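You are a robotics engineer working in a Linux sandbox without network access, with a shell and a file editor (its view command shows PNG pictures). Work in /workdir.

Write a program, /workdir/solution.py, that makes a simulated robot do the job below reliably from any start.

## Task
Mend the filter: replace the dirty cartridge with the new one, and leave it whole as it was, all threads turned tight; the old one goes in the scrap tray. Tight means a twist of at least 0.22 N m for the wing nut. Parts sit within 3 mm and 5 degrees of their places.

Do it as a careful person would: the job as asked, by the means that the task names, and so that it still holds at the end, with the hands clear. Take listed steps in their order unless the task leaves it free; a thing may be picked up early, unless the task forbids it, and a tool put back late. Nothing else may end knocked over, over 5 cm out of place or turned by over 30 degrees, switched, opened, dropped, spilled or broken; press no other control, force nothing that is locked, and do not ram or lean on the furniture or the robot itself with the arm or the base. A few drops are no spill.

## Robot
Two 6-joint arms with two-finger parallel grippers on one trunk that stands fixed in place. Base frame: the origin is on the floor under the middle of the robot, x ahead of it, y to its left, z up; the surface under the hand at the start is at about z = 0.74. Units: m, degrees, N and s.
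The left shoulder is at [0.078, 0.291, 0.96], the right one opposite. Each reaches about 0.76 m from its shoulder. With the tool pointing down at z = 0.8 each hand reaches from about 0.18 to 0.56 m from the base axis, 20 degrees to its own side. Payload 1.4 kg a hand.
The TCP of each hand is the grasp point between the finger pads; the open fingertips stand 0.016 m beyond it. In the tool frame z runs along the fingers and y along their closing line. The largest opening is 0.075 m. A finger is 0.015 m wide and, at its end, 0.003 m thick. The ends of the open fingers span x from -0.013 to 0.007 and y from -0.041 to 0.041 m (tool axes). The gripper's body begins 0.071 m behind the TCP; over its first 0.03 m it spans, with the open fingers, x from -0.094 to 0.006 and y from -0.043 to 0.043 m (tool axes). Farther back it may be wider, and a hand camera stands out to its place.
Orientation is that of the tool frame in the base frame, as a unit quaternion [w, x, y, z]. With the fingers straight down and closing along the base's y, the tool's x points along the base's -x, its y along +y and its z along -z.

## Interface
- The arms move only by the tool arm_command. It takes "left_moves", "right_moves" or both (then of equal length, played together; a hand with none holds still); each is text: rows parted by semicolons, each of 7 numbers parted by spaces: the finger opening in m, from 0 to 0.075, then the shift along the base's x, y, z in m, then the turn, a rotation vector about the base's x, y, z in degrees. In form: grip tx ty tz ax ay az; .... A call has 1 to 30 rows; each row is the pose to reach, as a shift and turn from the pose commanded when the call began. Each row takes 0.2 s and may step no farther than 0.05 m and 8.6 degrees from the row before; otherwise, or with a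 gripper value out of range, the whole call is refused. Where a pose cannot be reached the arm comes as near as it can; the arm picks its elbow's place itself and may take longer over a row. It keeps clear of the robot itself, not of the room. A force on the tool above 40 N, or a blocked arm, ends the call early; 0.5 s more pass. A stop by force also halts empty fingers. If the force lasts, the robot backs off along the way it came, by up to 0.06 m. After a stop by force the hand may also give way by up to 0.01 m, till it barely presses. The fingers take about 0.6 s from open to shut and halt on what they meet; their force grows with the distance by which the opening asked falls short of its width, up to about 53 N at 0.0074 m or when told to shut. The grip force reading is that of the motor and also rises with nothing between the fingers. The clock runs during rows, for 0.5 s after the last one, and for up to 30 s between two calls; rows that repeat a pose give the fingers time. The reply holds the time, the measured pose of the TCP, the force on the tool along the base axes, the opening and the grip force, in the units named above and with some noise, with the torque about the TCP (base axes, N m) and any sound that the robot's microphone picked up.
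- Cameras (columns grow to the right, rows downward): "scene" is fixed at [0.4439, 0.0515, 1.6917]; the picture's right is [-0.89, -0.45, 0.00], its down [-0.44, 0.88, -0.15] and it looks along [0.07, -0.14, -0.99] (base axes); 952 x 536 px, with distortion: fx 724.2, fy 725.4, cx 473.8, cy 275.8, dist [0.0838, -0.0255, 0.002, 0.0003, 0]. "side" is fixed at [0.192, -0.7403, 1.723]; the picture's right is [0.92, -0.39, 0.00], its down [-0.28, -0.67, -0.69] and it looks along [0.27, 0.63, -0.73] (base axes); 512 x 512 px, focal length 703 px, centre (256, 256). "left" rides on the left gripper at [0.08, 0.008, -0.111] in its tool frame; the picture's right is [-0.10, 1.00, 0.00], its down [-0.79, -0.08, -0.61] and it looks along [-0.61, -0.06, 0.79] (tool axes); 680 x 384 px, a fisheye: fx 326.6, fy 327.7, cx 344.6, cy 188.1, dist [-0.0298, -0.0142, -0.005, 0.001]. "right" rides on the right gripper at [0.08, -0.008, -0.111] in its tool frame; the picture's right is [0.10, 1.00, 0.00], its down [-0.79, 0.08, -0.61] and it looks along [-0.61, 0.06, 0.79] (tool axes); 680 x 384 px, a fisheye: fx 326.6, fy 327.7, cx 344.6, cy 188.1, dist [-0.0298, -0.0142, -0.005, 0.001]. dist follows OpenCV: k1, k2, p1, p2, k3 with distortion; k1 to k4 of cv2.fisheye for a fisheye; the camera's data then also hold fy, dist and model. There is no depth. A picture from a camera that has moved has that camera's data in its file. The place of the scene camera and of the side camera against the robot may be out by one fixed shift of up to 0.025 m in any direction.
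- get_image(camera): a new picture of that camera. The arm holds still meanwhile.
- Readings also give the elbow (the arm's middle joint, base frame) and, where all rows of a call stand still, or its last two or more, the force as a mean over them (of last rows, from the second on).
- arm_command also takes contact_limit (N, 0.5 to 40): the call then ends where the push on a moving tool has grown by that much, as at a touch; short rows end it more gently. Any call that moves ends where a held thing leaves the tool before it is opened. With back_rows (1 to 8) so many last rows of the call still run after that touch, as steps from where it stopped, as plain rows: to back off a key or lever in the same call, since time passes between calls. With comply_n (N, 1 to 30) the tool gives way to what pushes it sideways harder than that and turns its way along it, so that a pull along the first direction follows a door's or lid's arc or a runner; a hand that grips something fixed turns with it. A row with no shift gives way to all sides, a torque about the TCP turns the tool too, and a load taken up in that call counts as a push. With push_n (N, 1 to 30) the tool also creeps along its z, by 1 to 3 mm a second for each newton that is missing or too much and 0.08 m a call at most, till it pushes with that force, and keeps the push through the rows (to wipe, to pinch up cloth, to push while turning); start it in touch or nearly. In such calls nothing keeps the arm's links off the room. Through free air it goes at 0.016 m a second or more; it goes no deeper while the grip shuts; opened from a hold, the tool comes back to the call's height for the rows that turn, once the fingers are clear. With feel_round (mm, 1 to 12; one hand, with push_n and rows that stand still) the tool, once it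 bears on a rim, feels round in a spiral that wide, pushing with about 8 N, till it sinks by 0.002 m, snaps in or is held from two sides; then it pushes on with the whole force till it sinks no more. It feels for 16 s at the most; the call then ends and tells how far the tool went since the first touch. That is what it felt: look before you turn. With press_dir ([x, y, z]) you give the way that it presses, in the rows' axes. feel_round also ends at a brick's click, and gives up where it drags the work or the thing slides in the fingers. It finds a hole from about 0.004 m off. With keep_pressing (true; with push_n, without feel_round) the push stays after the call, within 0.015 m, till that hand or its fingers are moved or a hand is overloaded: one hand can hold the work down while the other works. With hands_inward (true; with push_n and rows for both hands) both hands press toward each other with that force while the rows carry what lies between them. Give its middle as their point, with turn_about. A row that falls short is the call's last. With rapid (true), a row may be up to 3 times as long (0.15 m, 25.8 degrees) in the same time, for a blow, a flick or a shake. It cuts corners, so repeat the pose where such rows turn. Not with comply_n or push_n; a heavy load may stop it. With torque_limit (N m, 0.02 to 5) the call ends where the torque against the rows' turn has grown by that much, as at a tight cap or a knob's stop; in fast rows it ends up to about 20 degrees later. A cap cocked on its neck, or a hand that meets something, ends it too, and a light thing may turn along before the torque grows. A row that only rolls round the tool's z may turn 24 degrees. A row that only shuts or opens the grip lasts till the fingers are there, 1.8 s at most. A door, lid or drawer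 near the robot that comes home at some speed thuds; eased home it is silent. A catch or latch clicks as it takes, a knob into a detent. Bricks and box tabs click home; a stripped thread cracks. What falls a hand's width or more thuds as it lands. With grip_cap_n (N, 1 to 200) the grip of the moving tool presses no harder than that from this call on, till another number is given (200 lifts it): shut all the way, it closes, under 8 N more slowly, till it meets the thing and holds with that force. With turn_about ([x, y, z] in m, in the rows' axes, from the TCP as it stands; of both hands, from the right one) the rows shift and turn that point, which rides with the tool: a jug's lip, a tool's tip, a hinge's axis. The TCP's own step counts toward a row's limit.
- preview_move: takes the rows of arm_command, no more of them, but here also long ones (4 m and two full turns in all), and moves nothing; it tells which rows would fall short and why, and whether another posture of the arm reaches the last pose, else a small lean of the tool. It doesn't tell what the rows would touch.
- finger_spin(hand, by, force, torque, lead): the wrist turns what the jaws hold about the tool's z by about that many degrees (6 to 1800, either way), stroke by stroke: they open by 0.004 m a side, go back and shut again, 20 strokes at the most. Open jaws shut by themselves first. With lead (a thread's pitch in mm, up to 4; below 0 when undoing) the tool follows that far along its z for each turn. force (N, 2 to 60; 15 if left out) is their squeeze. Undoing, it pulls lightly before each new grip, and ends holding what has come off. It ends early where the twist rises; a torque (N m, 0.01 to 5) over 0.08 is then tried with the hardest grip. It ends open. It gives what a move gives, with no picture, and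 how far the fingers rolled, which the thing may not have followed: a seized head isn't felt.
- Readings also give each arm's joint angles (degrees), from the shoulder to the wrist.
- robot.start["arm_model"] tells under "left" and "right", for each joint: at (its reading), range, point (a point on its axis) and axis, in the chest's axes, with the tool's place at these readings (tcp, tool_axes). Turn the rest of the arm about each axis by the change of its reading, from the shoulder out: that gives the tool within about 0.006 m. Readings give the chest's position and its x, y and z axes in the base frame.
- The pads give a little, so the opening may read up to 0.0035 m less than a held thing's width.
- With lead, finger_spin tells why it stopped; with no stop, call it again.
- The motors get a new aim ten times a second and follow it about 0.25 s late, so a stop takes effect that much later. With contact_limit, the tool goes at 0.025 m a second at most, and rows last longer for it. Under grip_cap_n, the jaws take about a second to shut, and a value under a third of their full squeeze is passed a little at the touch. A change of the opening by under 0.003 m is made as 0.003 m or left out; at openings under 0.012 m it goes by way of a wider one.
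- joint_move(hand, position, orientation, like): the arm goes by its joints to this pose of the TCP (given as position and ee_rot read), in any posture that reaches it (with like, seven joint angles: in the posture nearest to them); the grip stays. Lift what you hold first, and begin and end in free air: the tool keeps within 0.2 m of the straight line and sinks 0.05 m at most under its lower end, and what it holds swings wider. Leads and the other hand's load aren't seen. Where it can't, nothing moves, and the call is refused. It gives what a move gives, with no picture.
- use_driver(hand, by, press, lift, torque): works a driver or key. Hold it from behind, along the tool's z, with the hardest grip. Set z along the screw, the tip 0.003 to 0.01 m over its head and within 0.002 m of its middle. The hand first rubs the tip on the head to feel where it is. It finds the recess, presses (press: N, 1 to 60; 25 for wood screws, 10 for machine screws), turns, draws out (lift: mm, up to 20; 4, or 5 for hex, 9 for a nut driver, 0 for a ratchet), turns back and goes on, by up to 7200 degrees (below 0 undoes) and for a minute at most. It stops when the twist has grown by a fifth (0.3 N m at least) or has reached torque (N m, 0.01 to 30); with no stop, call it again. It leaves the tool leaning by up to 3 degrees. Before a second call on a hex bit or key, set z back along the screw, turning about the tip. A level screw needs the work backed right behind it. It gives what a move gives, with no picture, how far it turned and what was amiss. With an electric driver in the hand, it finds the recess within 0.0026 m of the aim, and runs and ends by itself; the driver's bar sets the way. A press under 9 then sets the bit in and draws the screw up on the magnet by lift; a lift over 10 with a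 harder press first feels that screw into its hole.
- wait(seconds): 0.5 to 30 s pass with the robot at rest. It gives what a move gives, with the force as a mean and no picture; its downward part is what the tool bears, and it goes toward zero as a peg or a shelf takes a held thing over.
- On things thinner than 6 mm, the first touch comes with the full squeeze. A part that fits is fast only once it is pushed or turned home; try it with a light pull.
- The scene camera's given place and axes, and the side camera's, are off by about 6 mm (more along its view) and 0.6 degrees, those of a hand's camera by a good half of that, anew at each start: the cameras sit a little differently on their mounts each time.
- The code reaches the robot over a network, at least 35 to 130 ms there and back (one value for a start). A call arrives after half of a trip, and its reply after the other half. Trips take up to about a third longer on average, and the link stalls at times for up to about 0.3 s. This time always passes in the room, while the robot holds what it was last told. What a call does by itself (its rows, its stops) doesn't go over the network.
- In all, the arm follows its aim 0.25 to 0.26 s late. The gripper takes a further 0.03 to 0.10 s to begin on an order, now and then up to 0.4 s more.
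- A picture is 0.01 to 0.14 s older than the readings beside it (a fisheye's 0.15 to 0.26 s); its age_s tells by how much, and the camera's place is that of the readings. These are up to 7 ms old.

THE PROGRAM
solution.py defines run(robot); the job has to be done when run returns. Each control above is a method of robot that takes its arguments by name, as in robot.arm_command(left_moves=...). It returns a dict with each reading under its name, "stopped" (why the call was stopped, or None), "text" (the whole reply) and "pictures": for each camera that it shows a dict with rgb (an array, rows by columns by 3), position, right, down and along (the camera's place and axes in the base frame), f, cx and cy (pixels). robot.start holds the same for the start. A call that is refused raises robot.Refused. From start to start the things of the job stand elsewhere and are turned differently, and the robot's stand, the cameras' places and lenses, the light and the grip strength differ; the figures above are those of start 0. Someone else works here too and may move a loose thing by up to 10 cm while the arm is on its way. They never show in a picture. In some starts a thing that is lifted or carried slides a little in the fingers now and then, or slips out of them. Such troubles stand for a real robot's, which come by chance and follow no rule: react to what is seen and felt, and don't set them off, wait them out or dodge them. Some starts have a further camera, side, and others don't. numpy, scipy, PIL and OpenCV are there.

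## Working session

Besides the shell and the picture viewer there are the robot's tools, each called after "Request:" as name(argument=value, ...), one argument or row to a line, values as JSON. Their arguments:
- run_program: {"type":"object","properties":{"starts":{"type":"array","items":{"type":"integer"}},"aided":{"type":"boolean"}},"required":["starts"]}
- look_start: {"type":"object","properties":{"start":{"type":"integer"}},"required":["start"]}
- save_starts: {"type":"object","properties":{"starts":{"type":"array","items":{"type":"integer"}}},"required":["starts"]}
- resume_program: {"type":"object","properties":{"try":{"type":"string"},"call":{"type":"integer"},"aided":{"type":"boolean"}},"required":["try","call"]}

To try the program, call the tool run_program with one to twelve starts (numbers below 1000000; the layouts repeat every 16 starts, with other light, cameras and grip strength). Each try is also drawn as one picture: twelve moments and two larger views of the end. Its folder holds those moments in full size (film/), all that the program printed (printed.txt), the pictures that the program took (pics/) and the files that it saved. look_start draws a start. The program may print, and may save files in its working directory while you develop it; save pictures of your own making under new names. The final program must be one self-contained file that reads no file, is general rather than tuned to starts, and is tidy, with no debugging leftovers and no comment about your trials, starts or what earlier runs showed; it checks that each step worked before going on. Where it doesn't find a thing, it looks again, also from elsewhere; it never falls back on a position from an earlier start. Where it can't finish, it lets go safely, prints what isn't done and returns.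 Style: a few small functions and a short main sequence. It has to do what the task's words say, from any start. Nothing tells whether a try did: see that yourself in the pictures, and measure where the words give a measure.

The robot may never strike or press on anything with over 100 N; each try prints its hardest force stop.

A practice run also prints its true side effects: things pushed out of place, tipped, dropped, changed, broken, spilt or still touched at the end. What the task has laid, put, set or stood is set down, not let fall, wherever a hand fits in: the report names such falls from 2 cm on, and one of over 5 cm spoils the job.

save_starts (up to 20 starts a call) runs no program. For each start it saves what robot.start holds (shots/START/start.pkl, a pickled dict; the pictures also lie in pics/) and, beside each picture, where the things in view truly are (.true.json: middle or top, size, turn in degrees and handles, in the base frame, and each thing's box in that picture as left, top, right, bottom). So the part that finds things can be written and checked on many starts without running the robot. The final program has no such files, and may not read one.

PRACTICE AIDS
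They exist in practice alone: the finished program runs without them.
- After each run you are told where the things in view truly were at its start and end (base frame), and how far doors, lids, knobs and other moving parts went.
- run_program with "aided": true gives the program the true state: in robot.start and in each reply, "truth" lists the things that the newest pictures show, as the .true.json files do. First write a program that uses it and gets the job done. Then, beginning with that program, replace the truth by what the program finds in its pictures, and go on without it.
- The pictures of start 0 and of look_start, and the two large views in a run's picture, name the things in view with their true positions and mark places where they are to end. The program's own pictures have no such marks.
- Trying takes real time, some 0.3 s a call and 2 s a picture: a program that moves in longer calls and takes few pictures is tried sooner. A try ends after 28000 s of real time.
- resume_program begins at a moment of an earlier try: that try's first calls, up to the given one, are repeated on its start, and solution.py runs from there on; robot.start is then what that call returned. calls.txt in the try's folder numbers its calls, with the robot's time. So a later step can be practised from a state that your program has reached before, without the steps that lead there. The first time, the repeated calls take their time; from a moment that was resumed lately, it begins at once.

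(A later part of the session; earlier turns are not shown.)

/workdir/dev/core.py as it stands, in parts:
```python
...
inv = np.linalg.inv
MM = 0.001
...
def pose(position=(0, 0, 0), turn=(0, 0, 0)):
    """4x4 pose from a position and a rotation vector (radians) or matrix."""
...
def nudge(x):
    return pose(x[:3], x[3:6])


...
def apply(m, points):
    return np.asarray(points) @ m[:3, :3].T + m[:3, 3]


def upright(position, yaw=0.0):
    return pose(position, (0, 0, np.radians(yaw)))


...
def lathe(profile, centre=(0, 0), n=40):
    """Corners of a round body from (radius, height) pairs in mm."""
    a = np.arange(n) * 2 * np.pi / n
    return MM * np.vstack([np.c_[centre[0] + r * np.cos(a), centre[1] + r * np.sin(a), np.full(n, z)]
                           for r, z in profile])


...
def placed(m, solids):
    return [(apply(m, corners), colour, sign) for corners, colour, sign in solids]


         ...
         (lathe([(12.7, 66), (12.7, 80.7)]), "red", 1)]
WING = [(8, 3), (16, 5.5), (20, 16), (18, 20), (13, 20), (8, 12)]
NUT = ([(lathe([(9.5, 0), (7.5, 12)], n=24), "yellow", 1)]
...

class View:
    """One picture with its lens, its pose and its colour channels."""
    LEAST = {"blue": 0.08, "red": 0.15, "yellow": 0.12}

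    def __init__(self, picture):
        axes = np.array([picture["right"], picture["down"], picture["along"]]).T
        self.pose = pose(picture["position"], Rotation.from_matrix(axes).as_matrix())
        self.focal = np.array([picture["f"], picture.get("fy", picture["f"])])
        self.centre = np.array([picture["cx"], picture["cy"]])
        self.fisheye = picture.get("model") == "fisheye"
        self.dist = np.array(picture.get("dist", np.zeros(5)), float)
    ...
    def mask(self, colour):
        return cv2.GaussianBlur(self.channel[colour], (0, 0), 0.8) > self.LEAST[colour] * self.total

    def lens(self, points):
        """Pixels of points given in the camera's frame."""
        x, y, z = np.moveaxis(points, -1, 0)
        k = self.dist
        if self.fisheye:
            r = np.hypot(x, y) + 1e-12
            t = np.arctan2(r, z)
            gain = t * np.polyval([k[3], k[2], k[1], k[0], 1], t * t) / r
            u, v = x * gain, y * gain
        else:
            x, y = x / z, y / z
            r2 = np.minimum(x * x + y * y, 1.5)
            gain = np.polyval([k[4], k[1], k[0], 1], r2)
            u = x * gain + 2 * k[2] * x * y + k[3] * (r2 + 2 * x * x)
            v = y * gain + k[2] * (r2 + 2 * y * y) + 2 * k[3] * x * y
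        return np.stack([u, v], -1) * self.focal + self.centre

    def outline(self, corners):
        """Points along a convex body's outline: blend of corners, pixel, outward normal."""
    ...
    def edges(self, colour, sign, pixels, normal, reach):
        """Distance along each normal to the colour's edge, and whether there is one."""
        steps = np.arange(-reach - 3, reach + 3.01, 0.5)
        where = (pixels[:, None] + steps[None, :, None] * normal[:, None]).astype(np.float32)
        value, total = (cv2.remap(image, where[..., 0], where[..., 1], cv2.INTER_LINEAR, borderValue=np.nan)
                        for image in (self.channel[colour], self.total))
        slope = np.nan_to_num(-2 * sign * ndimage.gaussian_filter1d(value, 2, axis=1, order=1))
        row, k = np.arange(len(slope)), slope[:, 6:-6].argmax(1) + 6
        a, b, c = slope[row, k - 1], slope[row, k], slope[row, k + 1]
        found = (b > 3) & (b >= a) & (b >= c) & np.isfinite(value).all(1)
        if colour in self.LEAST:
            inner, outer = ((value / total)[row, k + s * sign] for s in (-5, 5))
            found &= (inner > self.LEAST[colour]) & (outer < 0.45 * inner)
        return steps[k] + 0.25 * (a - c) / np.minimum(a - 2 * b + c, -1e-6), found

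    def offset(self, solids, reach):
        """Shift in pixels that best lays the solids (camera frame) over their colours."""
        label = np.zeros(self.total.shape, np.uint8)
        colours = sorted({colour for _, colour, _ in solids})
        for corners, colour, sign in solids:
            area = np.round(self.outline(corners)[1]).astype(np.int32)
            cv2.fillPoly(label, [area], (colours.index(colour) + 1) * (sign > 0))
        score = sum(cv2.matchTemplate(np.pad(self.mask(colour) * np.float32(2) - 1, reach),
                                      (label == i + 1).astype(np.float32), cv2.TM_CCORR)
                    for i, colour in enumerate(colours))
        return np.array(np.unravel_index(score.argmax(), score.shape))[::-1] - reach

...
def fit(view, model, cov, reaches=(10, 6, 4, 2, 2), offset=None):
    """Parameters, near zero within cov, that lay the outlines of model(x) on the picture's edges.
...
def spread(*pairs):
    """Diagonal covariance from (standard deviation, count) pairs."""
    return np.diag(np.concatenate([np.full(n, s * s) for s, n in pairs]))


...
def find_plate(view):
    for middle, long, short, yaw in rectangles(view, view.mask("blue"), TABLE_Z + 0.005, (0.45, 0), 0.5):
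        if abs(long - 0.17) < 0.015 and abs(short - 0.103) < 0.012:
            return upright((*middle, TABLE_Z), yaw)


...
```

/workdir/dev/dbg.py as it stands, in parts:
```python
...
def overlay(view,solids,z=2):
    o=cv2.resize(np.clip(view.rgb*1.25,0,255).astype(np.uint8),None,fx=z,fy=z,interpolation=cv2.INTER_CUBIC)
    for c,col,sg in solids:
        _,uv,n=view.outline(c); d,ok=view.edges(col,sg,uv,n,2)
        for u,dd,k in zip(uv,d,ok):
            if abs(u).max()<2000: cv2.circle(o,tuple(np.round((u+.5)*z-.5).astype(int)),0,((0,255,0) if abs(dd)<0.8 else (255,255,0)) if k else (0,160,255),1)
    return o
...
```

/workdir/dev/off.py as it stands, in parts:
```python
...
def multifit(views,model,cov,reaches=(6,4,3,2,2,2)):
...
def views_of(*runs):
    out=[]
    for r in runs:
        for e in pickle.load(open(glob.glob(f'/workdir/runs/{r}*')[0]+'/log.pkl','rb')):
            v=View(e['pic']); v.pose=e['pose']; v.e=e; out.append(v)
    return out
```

View /tmp/m.jpg

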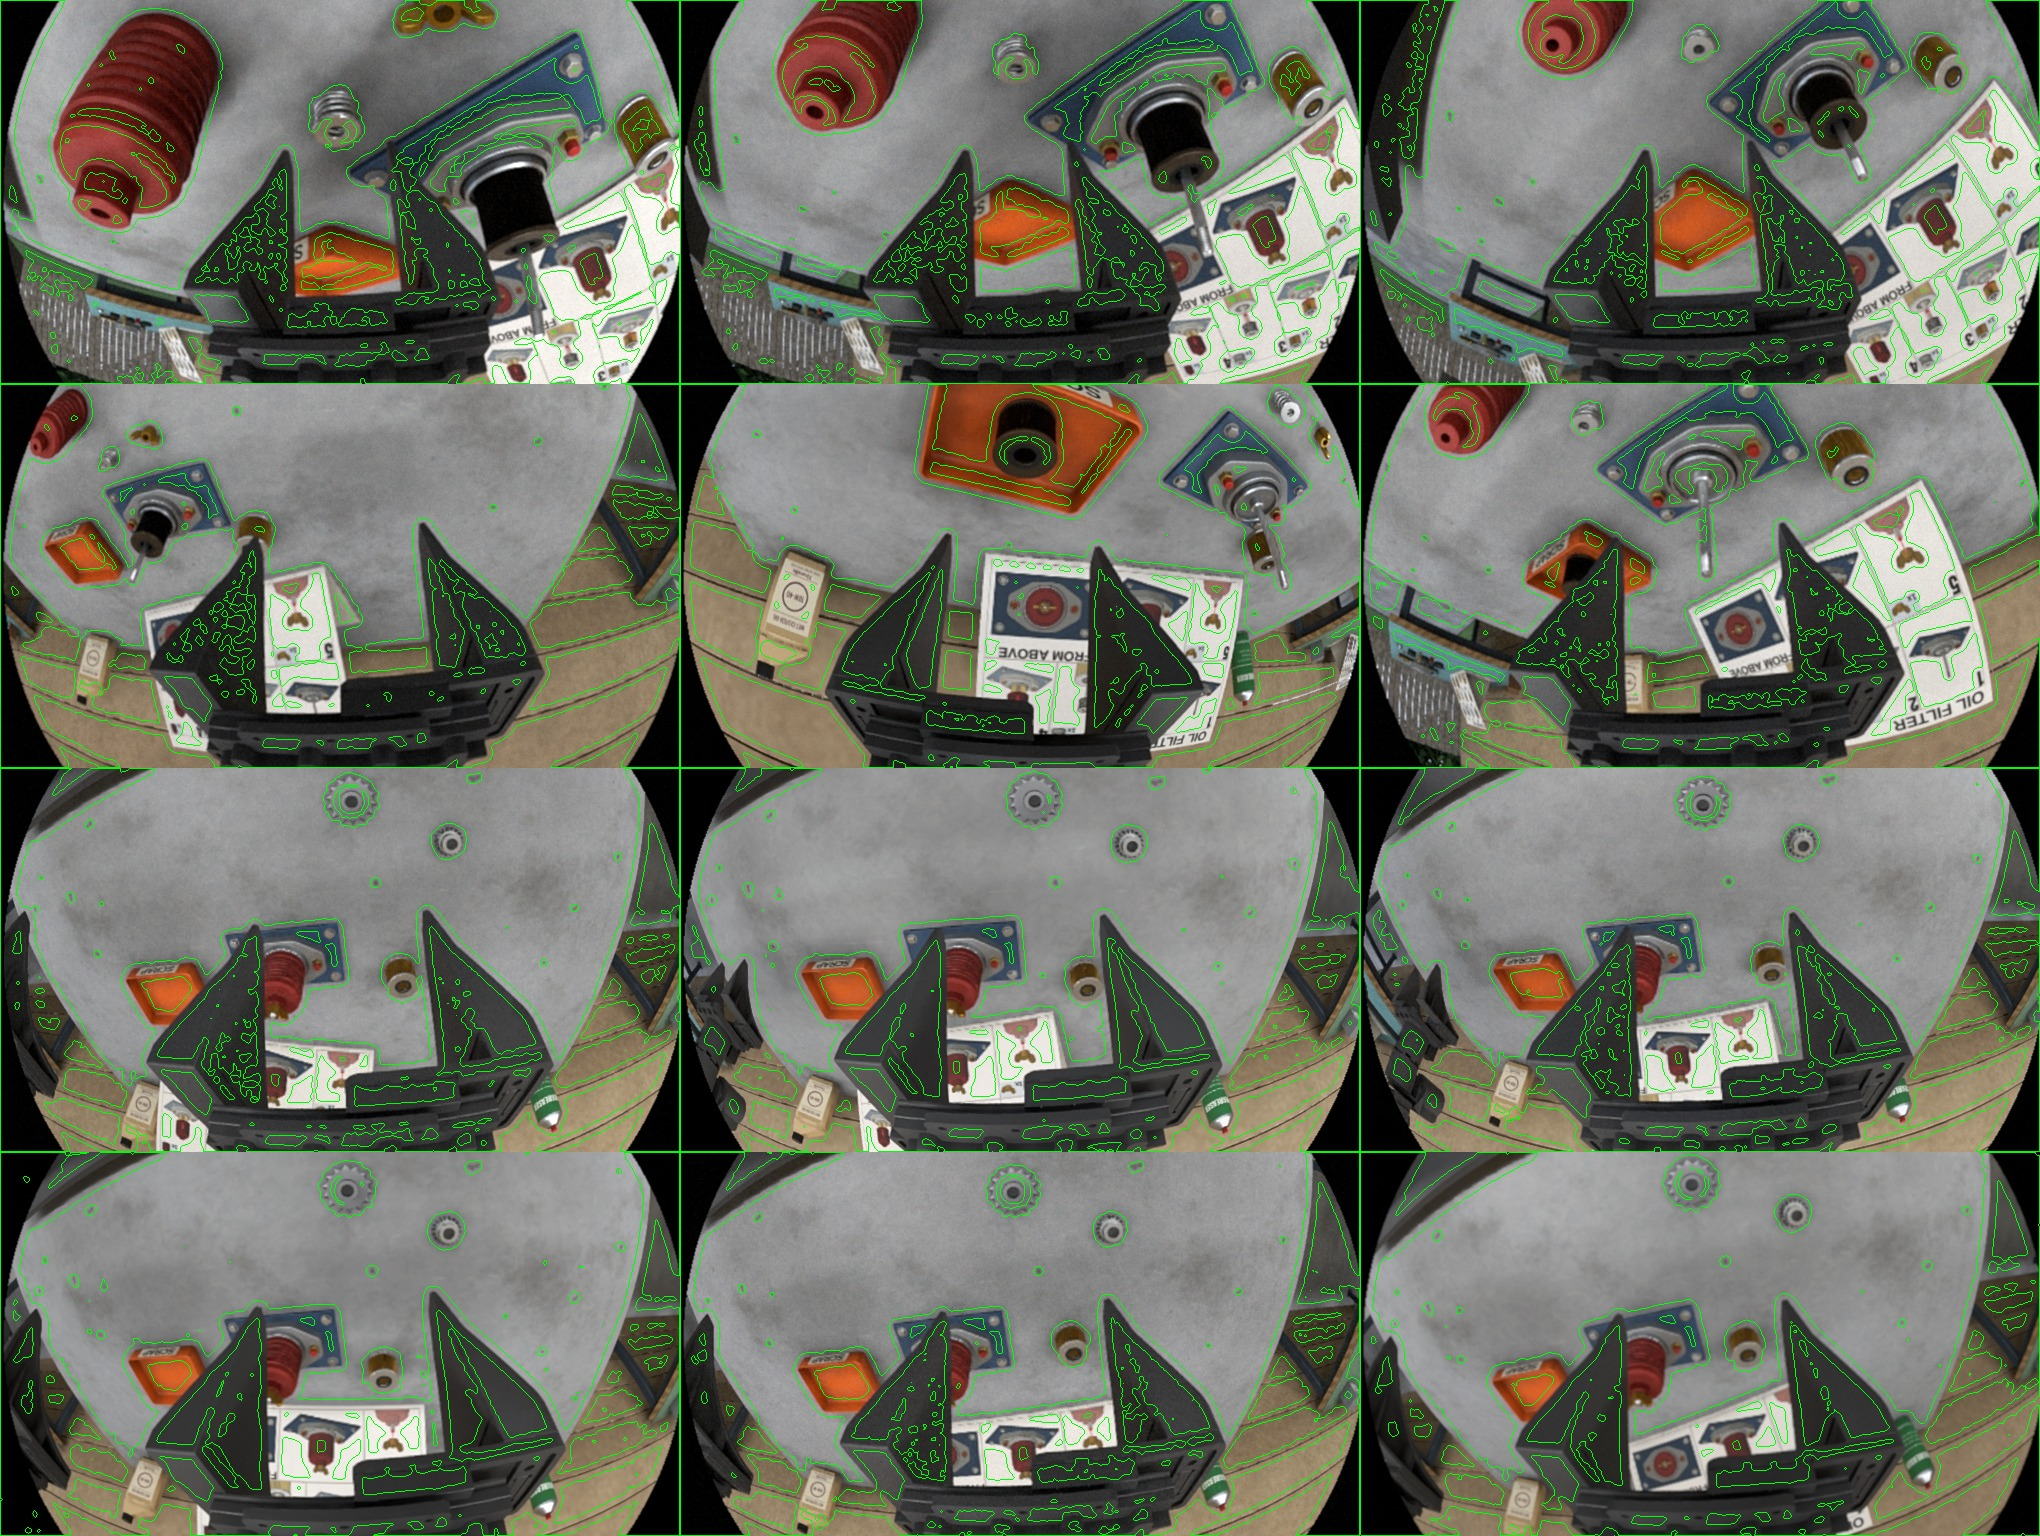

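```bash
cd /workdir/dev; cp core.py core_v1.py; python3 - <<'E'
s=open('core.py').read()
old=s[s.index('    LEAST = {"blue"'):s.index('    def lens(self')]
new='''    LEAST = {"blue": 0.08, "red": 0.15, "yellow": 0.11, "orange": 0.27}

    def __init__(self, picture):
        axes = np.array([picture["right"], picture["down"], picture["along"]]).T
        self.pose = pose(picture["position"], Rotation.from_matrix(axes).as_matrix())
        self.focal = np.array([picture["f"], picture.get("fy", picture["f"])])
        self.centre = np.array([picture["cx"], picture["cy"]])
        self.fisheye = picture.get("model") == "fisheye"
        self.dist = np.array(picture.get("dist", np.zeros(5)), float)
        rgb = picture["rgb"].astype(np.float32)
        total = rgb.sum(2) + 1
        plain = (total > 150) & (rgb.max(2) < 245) & (np.ptp(rgb, axis=2) < 0.09 * total)
        if plain.sum() > 1000:
            rgb *= 110 / np.median(total[plain]) / np.median(rgb[plain] / total[plain, None], axis=0)
        self.rgb, self.total = rgb, blur(rgb.sum(2), 1) + 15
        r, g, b = np.moveaxis(rgb, -1, 0)
        warm, sunny = np.maximum(r - g, 0), np.maximum(g - b, 0)
        self.channel = {"blue": np.maximum(b - r, 0), "red": np.maximum(warm - 1.5 * sunny, 0),
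                        "yellow": np.maximum(sunny - 0.5 * warm, 0), "orange": np.minimum(warm, 3 * sunny),
                        "grey": rgb.mean(2), "any": rgb}
        self.mask = {colour: blur(self.channel[colour], 0.8) > least * self.total
                     for colour, least in self.LEAST.items()}
        contrast = np.sqrt(blur(np.sum((blur(rgb, 0.8) - blur(rgb, 2)) ** 2, 2), 2))
        self.mask["any"] = contrast > 0.016 * blur(self.total, 4)

'''
s=s.replace(old,new)
s=s.replace('self.mask(colour)','self.mask[colour]').replace('view.mask("blue")','view.mask["blue"]')
s=s.replace('''class View:''','''def blur(image, sigma):
    return cv2.GaussianBlur(image, (0, 0), sigma)


class View:''')
old=s[s.index('        slope = np.nan_to_num(-2 * sign'):s.index('        row, k = np.arange(len(slope))')]
new='''        slope = np.nan_to_num(2 * ndimage.gaussian_filter1d(value, 2, axis=1, order=1))
        slope = np.linalg.norm(slope, axis=2) if colour == "any" else -sign * slope
'''
s=s.replace(old,new).replace('np.isfinite(value).all(1)','np.isfinite(total).all(1)')
s=s.replace('''WING = [''','''CARTRIDGE = [(lathe([(22.5, 4), (22.5, 40)]), "yellow", 1), (lathe([(23.5, 40.2), (23.5, 44)]), "yellow", -1),
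             (lathe([(12.3, 44.2)]), "grey", -1)]
SPRING = [(lathe([(12, 0), (12, 18)]), "any", 1), (lathe([(12, 18)]), "any", 1), (lathe([(4.6, 18)]), "any", 1)]
WING = [''')
open('core.py','w').write(s)
E
cat > /tmp/z.py <<'E'
exec(open('/workdir/dev/off.py').read())
import time
vs=views_of('010')
ims=[]
for v in vs:
    if v.e['tag'] not in('pre','springgrip','springup','springlow','springdown','bare'): continue
    c=np.array(v.e['truth']['filter spring']['centre'])-[0.5,0.05,0.749]
    res=[]; t=time.time()
    for dx in np.arange(-6,6.1,2):
      for dy in (-2,0,2):
        g=upright(c,L:=-30)@pose((dx*MM,dy*MM,0))
        x,cov,sup=fit(v,lambda x: placed(inv(v.pose)@g@nudge(x),SPRING),spread((0.003,2),(0.0005,1),(0.01,3)),(3,2,2))
        res.append((sup,(g@nudge(x))[:3,3]-c,g@nudge(x)))
    res.sort(key=lambda r:-r[0])
    n=sum(len(v.outline(s[0])[1]) for s in placed(inv(v.pose)@g,SPRING))
    other=[r for r in res if np.linalg.norm(r[1]-res[0][1])>0.0015]
    print(v.e['tag'],n,round(res[0][0]),res[0][1]*1000,'| next',other and (round(other[0][0]),other[0][1]*1000),round(time.time()-t,2))
    o=overlay(v,placed(inv(v.pose)@res[0][2],SPRING),4); u=v.lens(apply(inv(v.pose),c+[0,0,.009]))*4
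    ims.append(cv2.getRectSubPix(o,(400,400),tuple(map(float,u))))
cv2.imwrite('/tmp/m.jpg',np.vstack([np.hstack(ims[:5]),np.hstack(ims[5:])])[...,::-1],[1,92])
E
python3 /tmp/z.py
```

```text
pre 177 99 [-0.38  0.41 -0.17] | next (53, array([-4.27,  4.47, -0.09])) 0.2
springgrip 184 111 [ 0.52  0.39 -0.2 ] | next (56, array([ 7.37, -3.48, -0.07])) 0.2
springup 184 92 [ 0.69  0.03 -0.26] | next (57, array([-5.02,  5.14,  0.  ])) 0.21
springlow 184 105 [-1.02 -0.54 -0.31] | next (49, array([ 4.06, -5.81,  0.19])) 0.22
springdown 184 120 [-1.63  0.27 -0.58] | next (68, array([-2.89,  1.01,  0.08])) 0.23
springdown 167 92 [-1.86  0.6  -0.34] | next (55, array([-3.18,  2.08,  0.07])) 0.21
springdown 144 85 [-1.78  0.64 -0.17] | next (38, array([-4.62,  6.06, -0.1 ])) 0.2
springdown 113 66 [-1.81  0.46 -0.13] | next (29, array([ 3.38, -5.39,  0.02])) 0.19
bare 106 51 [-1.9   1.23 -0.09] | next (22, array([ 6.68, -0.93,  0.  ])) 0.19
bare 140 63 [-1.38  1.47 -0.16] | next (43, array([-3.12,  1.1 ,  0.11])) 0.2
```

View /tmp/m.jpg

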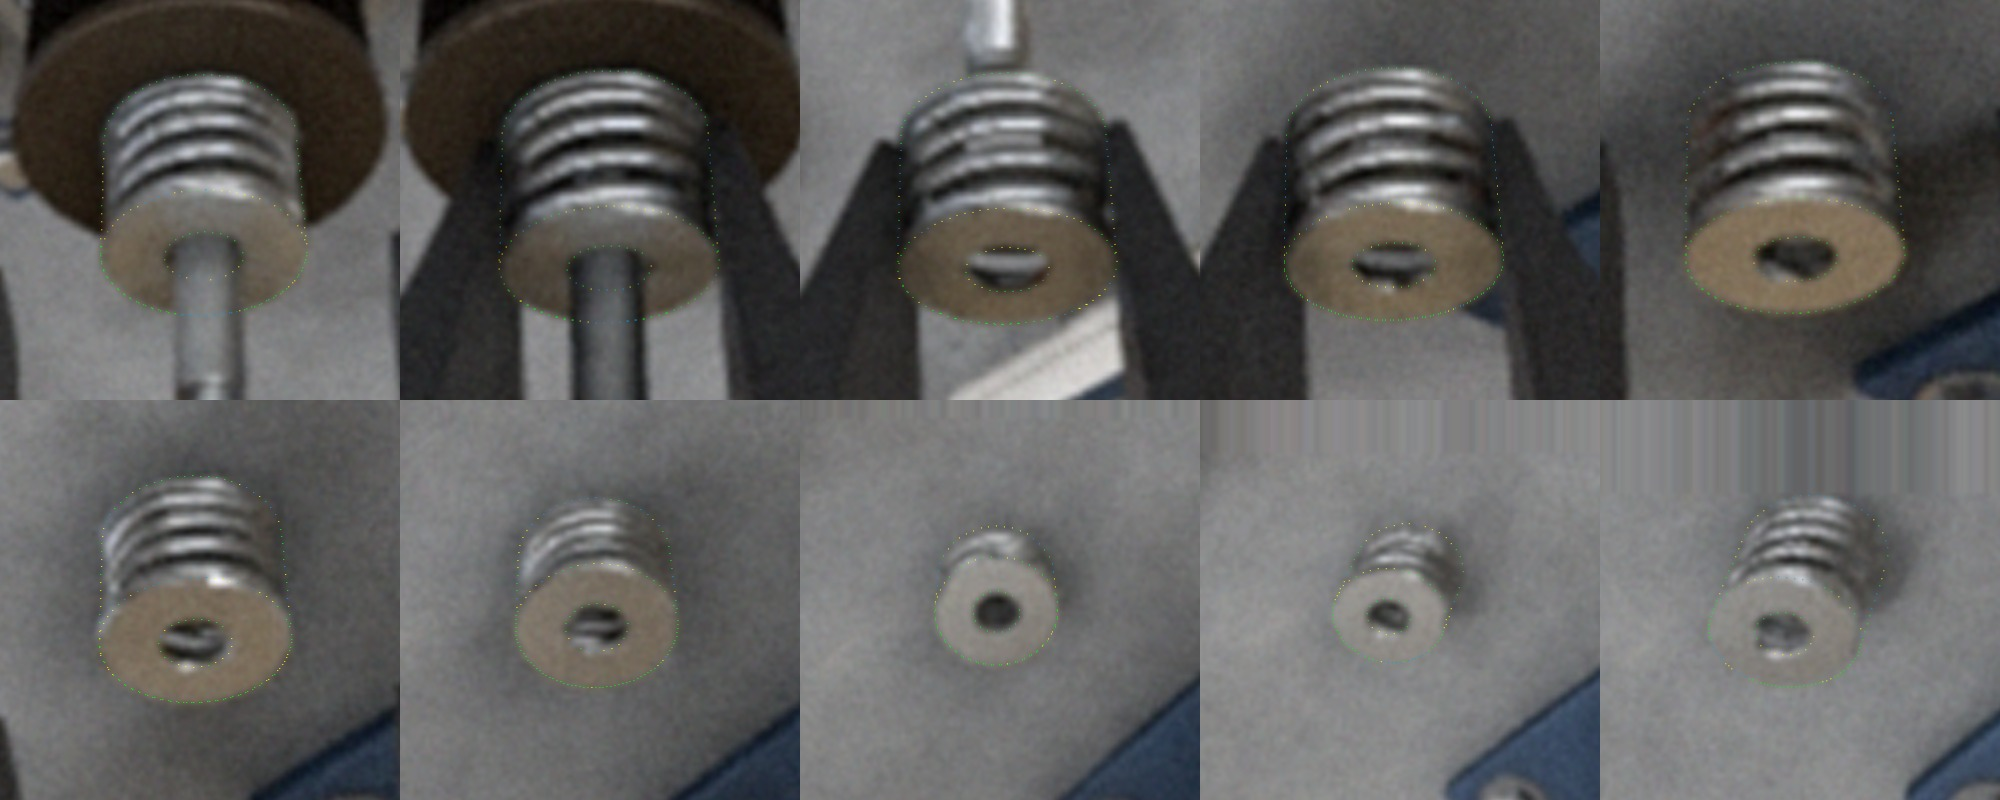

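```bash
cd /workdir/dev; ls ../runs/007_start0 | head -8; cat > /tmp/z.py <<'E'
exec(open('/workdir/dev/off.py').read())
vs=[v for v in views_of('010') if v.e['tag'] in('pre','springgrip','springup','springlow','springdown')]
gs=[]
for v in vs:
    c=np.array(v.e['truth']['filter spring']['centre'])-[0.5,0.05,0.749]
    res=[]
    for dx in np.arange(-4,4.1,2):
        g=upright(c,-30)@pose((dx*MM,0,0))
        x,cov,sup=fit(v,lambda x: placed(inv(v.pose)@g@nudge(x),SPRING),spread((0.003,2),(0.0005,1),(0.01,3)),(3,2,2))
        res.append((sup,g@nudge(x)))
    gs.append(max(res,key=lambda r:r[0])[1])
def shape(p): return [(lathe([(12+p[0],p[1]),(12+p[2],18)]),'any',1),(lathe([(12+p[2],18)]),'any',1),(lathe([(4.6+p[3],18+p[4])]),'any',1)]
def model(k,x): return placed(inv(vs[k].pose)@gs[k]@pose((x[5+2*k],x[6+2*k],0)),shape(x[:5]*1000))
x,s,r,n=multifit(vs,model,spread((0.001,5+2*len(vs))),(2,2,2,2))
print(x*1000,s*1000,r,n)
# nut
vs=[];gs=[]
for v in views_of('008','009','010','007'):
    t=v.e['tag']
    if t=='nutup': g=upright((-0.002,0.001,0.144),93+90)
    elif t in('nutdown',): g=upright((-0.110,0.031,0),57+90)
    elif t in ('coverdown','springdown','springlow'): g=upright((-0.111,0.031,0),57+90)
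    else: print(t,end=' '); continue
    u=v.lens(apply(inv(v.pose),g[:3,3]))
    if u[1]<0: continue
    vs.append(v); gs.append(g)
print(len(vs),[k for k in views_of('007')[3].e])
def shape(p):
    W=np.array(WING)+p[4:16].reshape(6,2)
    return [(lathe([(9.5+p[0],0),(7.5+p[1],12+p[2])],n=24),'yellow',1)]+[(MM*np.array([[x*(2+p[3]),s*y,z] for y,z in W for x in (-1,1)]),'yellow',1) for s in(-1,1)]
def model(k,x): return placed(inv(vs[k].pose)@gs[k]@pose((x[16+3*k],x[17+3*k],0),(0,0,x[18+3*k]*20)),shape(x[:16]*1000))
x,s,r,n=multifit(vs,model,spread((0.001,16),(0.002,3*len(vs))),(6,4,3,2,2,2))
print(x*1000,s*1000,r,n)
ims=[]
for k,v in enumerate(vs):
    o=overlay(v,model(k,x),4); u=v.lens(apply(inv(v.pose)@gs[k],[0,0,.01]))*4
    ims.append(cv2.getRectSubPix(o,(560,360),tuple(map(float,u))))
while len(ims)%3: ims.append(ims[0]*0)
cv2.imwrite('/tmp/m.jpg',np.vstack([np.hstack(ims[k:k+3]) for k in range(0,len(ims),3)])[...,::-1],[1,92])
E
python3 /tmp/z.py
```

```text
calls.txt
ck_n0.pkl
ck_n16.pkl
ck_n24.pkl
ck_n8.pkl
ck_off.pkl
d001_pull.jpg
film
[-0.3  -0.4  -0.15 -0.18 -0.31  0.12  0.04  0.13  0.03  0.1  -0.01  0.11 -0.02  0.14 -0.05  0.13 -0.07  0.13 -0.    0.14 -0.02] [0.12 0.17 0.04 0.09 0.12 0.15 0.1  0.15 0.1  0.16 0.11 0.15 0.1  0.13 0.1  0.15 0.12 0.18 0.13 0.22 0.18] 0.39751412683651866 780.9566194440097
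nonut coverup coverup coverup coverup inside inside inside inside inside pre springgrip springup survey rcal rcal rcal rcal rcal rpre dirtygrip dirtyup overtray intray bare bare Traceback (most recent call last):
  File "/tmp/z.py", line 27, in <module>
    print(len(vs),[k for k in views_of('007')[3].e])
                              ~~~~~~~~~~~~~~~^^^
IndexError: list index out of range
```

View /tmp/m.jpg

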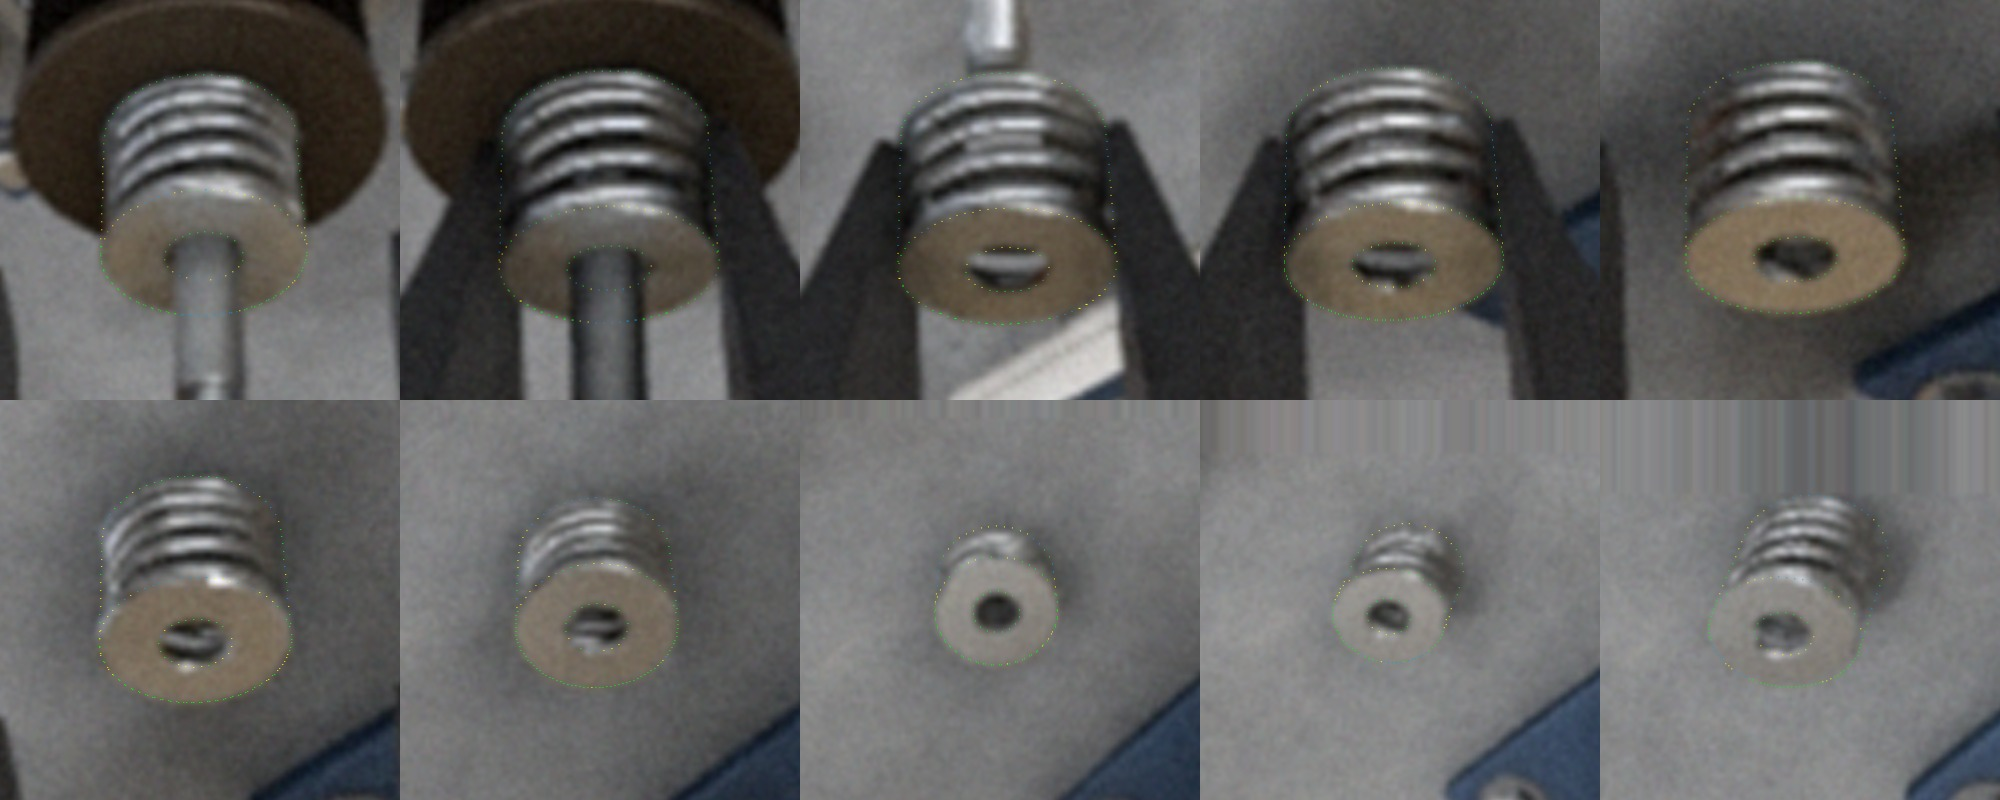

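```bash
cd /workdir/dev; sed -i 's/^print(len(vs).*$//' /tmp/z.py; python3 /tmp/z.py | tail -2; cat ../runs/007_start0/solution.py | sed -n '/^def nut_on_stud/,$p'; grep -v '^ *#' ../runs/007_start0/printed.txt | head -50
```

```text
nonut coverup coverup coverup coverup inside inside inside inside inside pre springgrip springup survey rcal rcal rcal rcal rcal rpre dirtygrip dirtyup overtray intray bare bare [-0.45 -0.31  0.11 -0.26  0.07 -0.22  0.63  0.16 -0.23  0.12  0.02 -0.64 -0.8   0.03 -0.18  0.1   0.32 -0.13 -0.65  2.32  0.94  0.04  1.79  0.99 -0.28  2.    0.5  -0.08  2.02  0.51  0.1   1.69  0.59
 -0.01] [0.15 0.19 0.3  0.12 0.95 0.47 0.2  0.38 0.11 0.34 0.25 0.32 0.21 0.29 0.52 0.88 0.29 0.13 0.8  0.28 0.16 0.85 0.35 0.32 1.17 0.16 0.12 0.36 0.17 0.09 0.32 0.17 0.13 0.43] 0.34664725054025025 492.74889396993876
def nut_on_stud(view,z):
    cam=inv(view.pose)
    yaw=max(range(0,180,10),key=lambda a:view.overlap(placed(cam@upright((0,0,z),a),NUT)))
    at=lambda x:upright((x[0],x[1],z+x[2]),yaw+np.degrees(x[3]))
    x,_,n=fit(view,lambda x:placed(cam@at(x),NUT),spread((.0005,2),(.003,1),(.1,1)),(5,3,2,2))
    return yaw+np.degrees(x[3]),z+x[2],x[:2],n
def main(robot):
    L,R=Hand(robot,'left'),Hand(robot,'right')
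    site=find_plate(View(robot.start['pictures']['scene']))
    L.site=R.site=site
    y0=L.heading((0,0))
    marks=BASE+placed(pose((0,0,0.03)),COVER)
    def stand(yaw,back,h,pitch): return upright((0,0,0),yaw)@pose((-back,0,0))@grasp(h,pitch)
    for k,(dy,back,h,p) in enumerate([(0,.10,.19,15),(0,.08,.15,22),(-40,.05,.17,15),(45,.05,.17,15),(0,.04,.15,22)]):
        L.move(stand(y0+dy,back,h,p)); v=L.look(marks,first=k==0)
    z=0.111; total=0
    for k in range(70):
        yaw,z,xy,n=nut_on_stud(v,z)
        y=(yaw-(y0-70))%90+y0-70
        if y>y0-10: y=y0-10
        tip=abs((y-yaw+90)%180-90)<45
        h=z+(0.0165 if tip else 0.020)
        G=lambda yy,dz=0: upright((0,0,dz),yy)@grasp(h,22)
        print(k,'nut',round(yaw,1),round(z*1000,1),xy*1000,round(n),'tip',tip,'y',round(y),robot.t('wing nut'))
        if k%8==0: checkpoint(f'n{k}',L,R,z=z)
        L.settle(G(y),within=0.0015,tries=2); 
        L.set_grip(0,grip_cap_n=30); o=L.reading('opening')
        end=min(y+90,y0+55)
        L.move(G(end),angle=8); 
        p0=L.where(); L.move(raised(p0,0.006)); rise=gap(p0,L.where())[2]; print('  grip',o,'pull',round(rise*1000,1),tell(L))
        if rise>0.002 and tip:
            v=L.look(marks,empty=False); snap(v,marks,'pull'); print(robot.t('wing nut'))
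            if robot.t('wing nut')[1][2]>740+z*1000+12: break
        L.move(p0)
        L.set_grip(0.06); L.move(G(y,0.002),angle=8); v=L.look(marks)
    checkpoint('off',L,R,z=z)
0 nut 1.2 110.6 [0.19 0.29] 65 tip False y -89 ('wing nut', [500.0, 50.0, 861.0], -90.0, 0)
CHECKPOINT n0 call 10
  grip 0.0174 pull 0.7 open 15.2 F[-1.8  0.9 -2.7] T[ 0.01  0.01 -0.02]
1 nut 67.2 111.0 [-0.26  0.06] 49 tip False y -39 ('wing nut', [500.0, 50.0, 861.0], -21.0, 0)
  grip 0.0155 pull 1.0 open 15.2 F[-3.   2.2 -3.3] T[-0.03 -0.11 -0.03]
2 nut 135.5 111.0 [0.08 0.16] 74 tip True y -44 ('wing nut', [500.0, 50.0, 861.0], 46.0, 0)
  grip 0.0389 pull 0.4 open 38.9 F[-6.3  3.9 -2.6] T[ 0.06 -0.08  0.  ]
3 nut 26.1 111.0 [ 0.14 -0.03] 69 tip False y -64 ('wing nut', [500.0, 50.0, 862.0], 116.0, 0)
  grip 0.0178 pull 0.7 open 17.8 F[-3.4  2.7 -1.9] T[-0.13 -0.1  -0.01]
4 nut 115.6 111.3 [ 0.02 -0.12] 48 tip True y -64 ('wing nut', [500.0, 50.0, 862.0], -154.0, 0)
  grip 0.0389 pull 0.7 open 38.9 F[-3.8  3.5 -2.5] T[ 0.04  0.03 -0.02]
5 nut 73.4 111.8 [ 0.05 -0.11] 28 tip False y -39 ('wing nut', [500.0, 50.0, 862.0], -65.0, 0)
  grip 0.0152 pull 0.7 open 15.2 F[-10.8   8.3  -2.5] T[-0.06 -0.07 -0.08]
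6 nut 88.7 112.0 [ 0.13 -0.08] 74 tip True y -91 ('wing nut', [500.0, 50.0, 863.0], -1.0, 0)
  grip 0.0389 pull 0.5 open 38.9 F[-0.9  1.5 -3.8] T[-0.06  0.06 -0.04]
7 nut -1.4 112.7 [-0.22 -0.03] 44 tip False y -91 ('wing nut', [500.0, 50.0, 863.0], 89.0, 0)
  grip 0.0174 pull 0.6 open 16.6 F[-6.3  3.8 -2.3] T[ 0.   -0.1  -0.01]
8 nut 87.7 112.9 [-0.28 -0.02] 65 tip True y -92 ('wing nut', [500.0, 50.0, 863.0], 178.0, 0)
CHECKPOINT n8 call 83
  grip 0.0389 pull 0.5 open 38.9 F[-3.3  3.  -4.1] T[-0.03  0.01 -0.05]
9 nut -4.9 113.1 [-0.21 -0.02] 55 tip False y -95 ('wing nut', [500.0, 50.0, 863.0], -92.0, 0)
  grip 0.017 pull 1.2 open 16.3 F[-1.2 -0.5 -2.3] T[-0.01 -0.06 -0.01]
10 nut 86.1 113.6 [-0.15  0.09] 69 tip True y -94 ('wing nut', [500.0, 50.0, 864.0], -4.0, 0)
  grip 0.0385 pull 0.0 open 38.1 F[-2.5  2.3 -3.8] T[-0.13 -0.03 -0.03]
11 nut 173.5 113.7 [-0.2   0.06] 57 tip False y -96 ('wing nut', [500.0, 50.0, 864.0], 86.0, 0)
  grip 0.0174 pull 1.3 open 16.6 F[-3.   0.8 -2.4] T[-0.02 -0.08 -0.03]
12 nut 84.6 114.3 [-0.18  0.18] 69 tip True y -95 ('wing nut', [500.0, 50.0, 864.0], 175.0, 0)
  grip 0.0385 pull 0.3 open 38.5 F[-2.8  2.4 -1.5] T[-0.13 -0.05 -0.08]
13 nut 172.2 114.5 [-0.13  0.02] 56 tip False y -98 ('wing nut', [500.0, 50.0, 865.0], -95.0, 0)
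  grip 0.0174 pull 2.8 open 15.9 F[-3.7  1.8 -2.8] T[-0.05 -0.04 -0.05]
14 nut 83.8 115.0 [-0.15  0.18] 71 tip True y -96 ('wing nut', [500.0, 50.0, 865.0], -6.0, 0)
  grip 0.0389 pull 0.4 open 38.9 F[-1.5  0.2 -2.5] T[-0.04 -0.02  0.02]
15 nut 171.6 114.9 [-0.13  0.02] 59 tip False y -98 ('wing nut', [500.0, 50.0, 865.0], 84.0, 0)
  grip 0.0166 pull 3.0 open 15.2 F[-2.3  1.4 -2. ] T[-0.07 -0.08 -0.03]
16 nut 82.6 115.6 [-0.17  0.08] 68 tip True y -97 ('wing nut', [500.0, 50.0, 866.0], 174.0, 0)
CHECKPOINT n16 call 156
  grip 0.0389 pull 0.6 open 38.9 F[ 2.9 -1.  -3.1] T[-0.06  0.06 -0.09]
17 nut 170.7 115.8 [-0.3   0.06] 62 tip True y -39 ('wing nut', [500.0, 50.0, 866.0], -97.0, 0)
  grip 0.0166 pull 0.5 open 16.6 F[-2.7  2.4 -1.9] T[-0.04 -0.03 -0.03]
18 nut 91.4 116.1 [ 0.12 -0.04] 87 tip True y -89 ('wing nut', [500.0, 50.0, 866.0], 2.0, 0)
  grip 0.0389 pull 0.4 open 38.9 F[ 0.6  0.9 -3.3] T[-0.03  0.04 -0.07]
19 nut 1.2 116.5 [-0.28 -0.02] 57 tip False y -89 ('wing nut', [500.0, 50.0, 867.0], 91.0, 0)
  grip 0.017 pull 3.2 open 13.7 F[1.5 0.4 0.4] T[0.01 0.06 0.  ]
20 nut 71.7 116.8 [-0.16  0.  ] 52 tip False y -39 ('wing nut', [500.0, 50.0, 867.0], 163.0, 0)
  grip 0.0159 pull 3.2 open 14.8 F[-4.5  2.6 -4. ] T[-0.09 -0.05 -0.03]
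21 nut 138.4 117.1 [ 0.17 -0.07] 80 tip True y -42 ('wing nut', [500.0, 50.0, 867.0], -132.0, 0)
  grip 0.0389 pull 0.5 open 38.9 F[-3.9  3.4 -2.4] T[-0.15 -0.15 -0.05]
22 nut 26.4 117.0 [0.14 0.03] 71 tip False y -64 ('wing nut', [500.0, 50.0, 867.0], -65.0, 0)
  grip 0.017 pull 1.0 open 14.8 F[-2.2  1.9 -3.2] T[ 0.01 -0.06 -0.05]
23 nut 93.6 117.4 [-0.03 -0.04] 47 tip True y -86 ('wing nut', [500.0, 50.0, 868.0], 4.0, 0)
```

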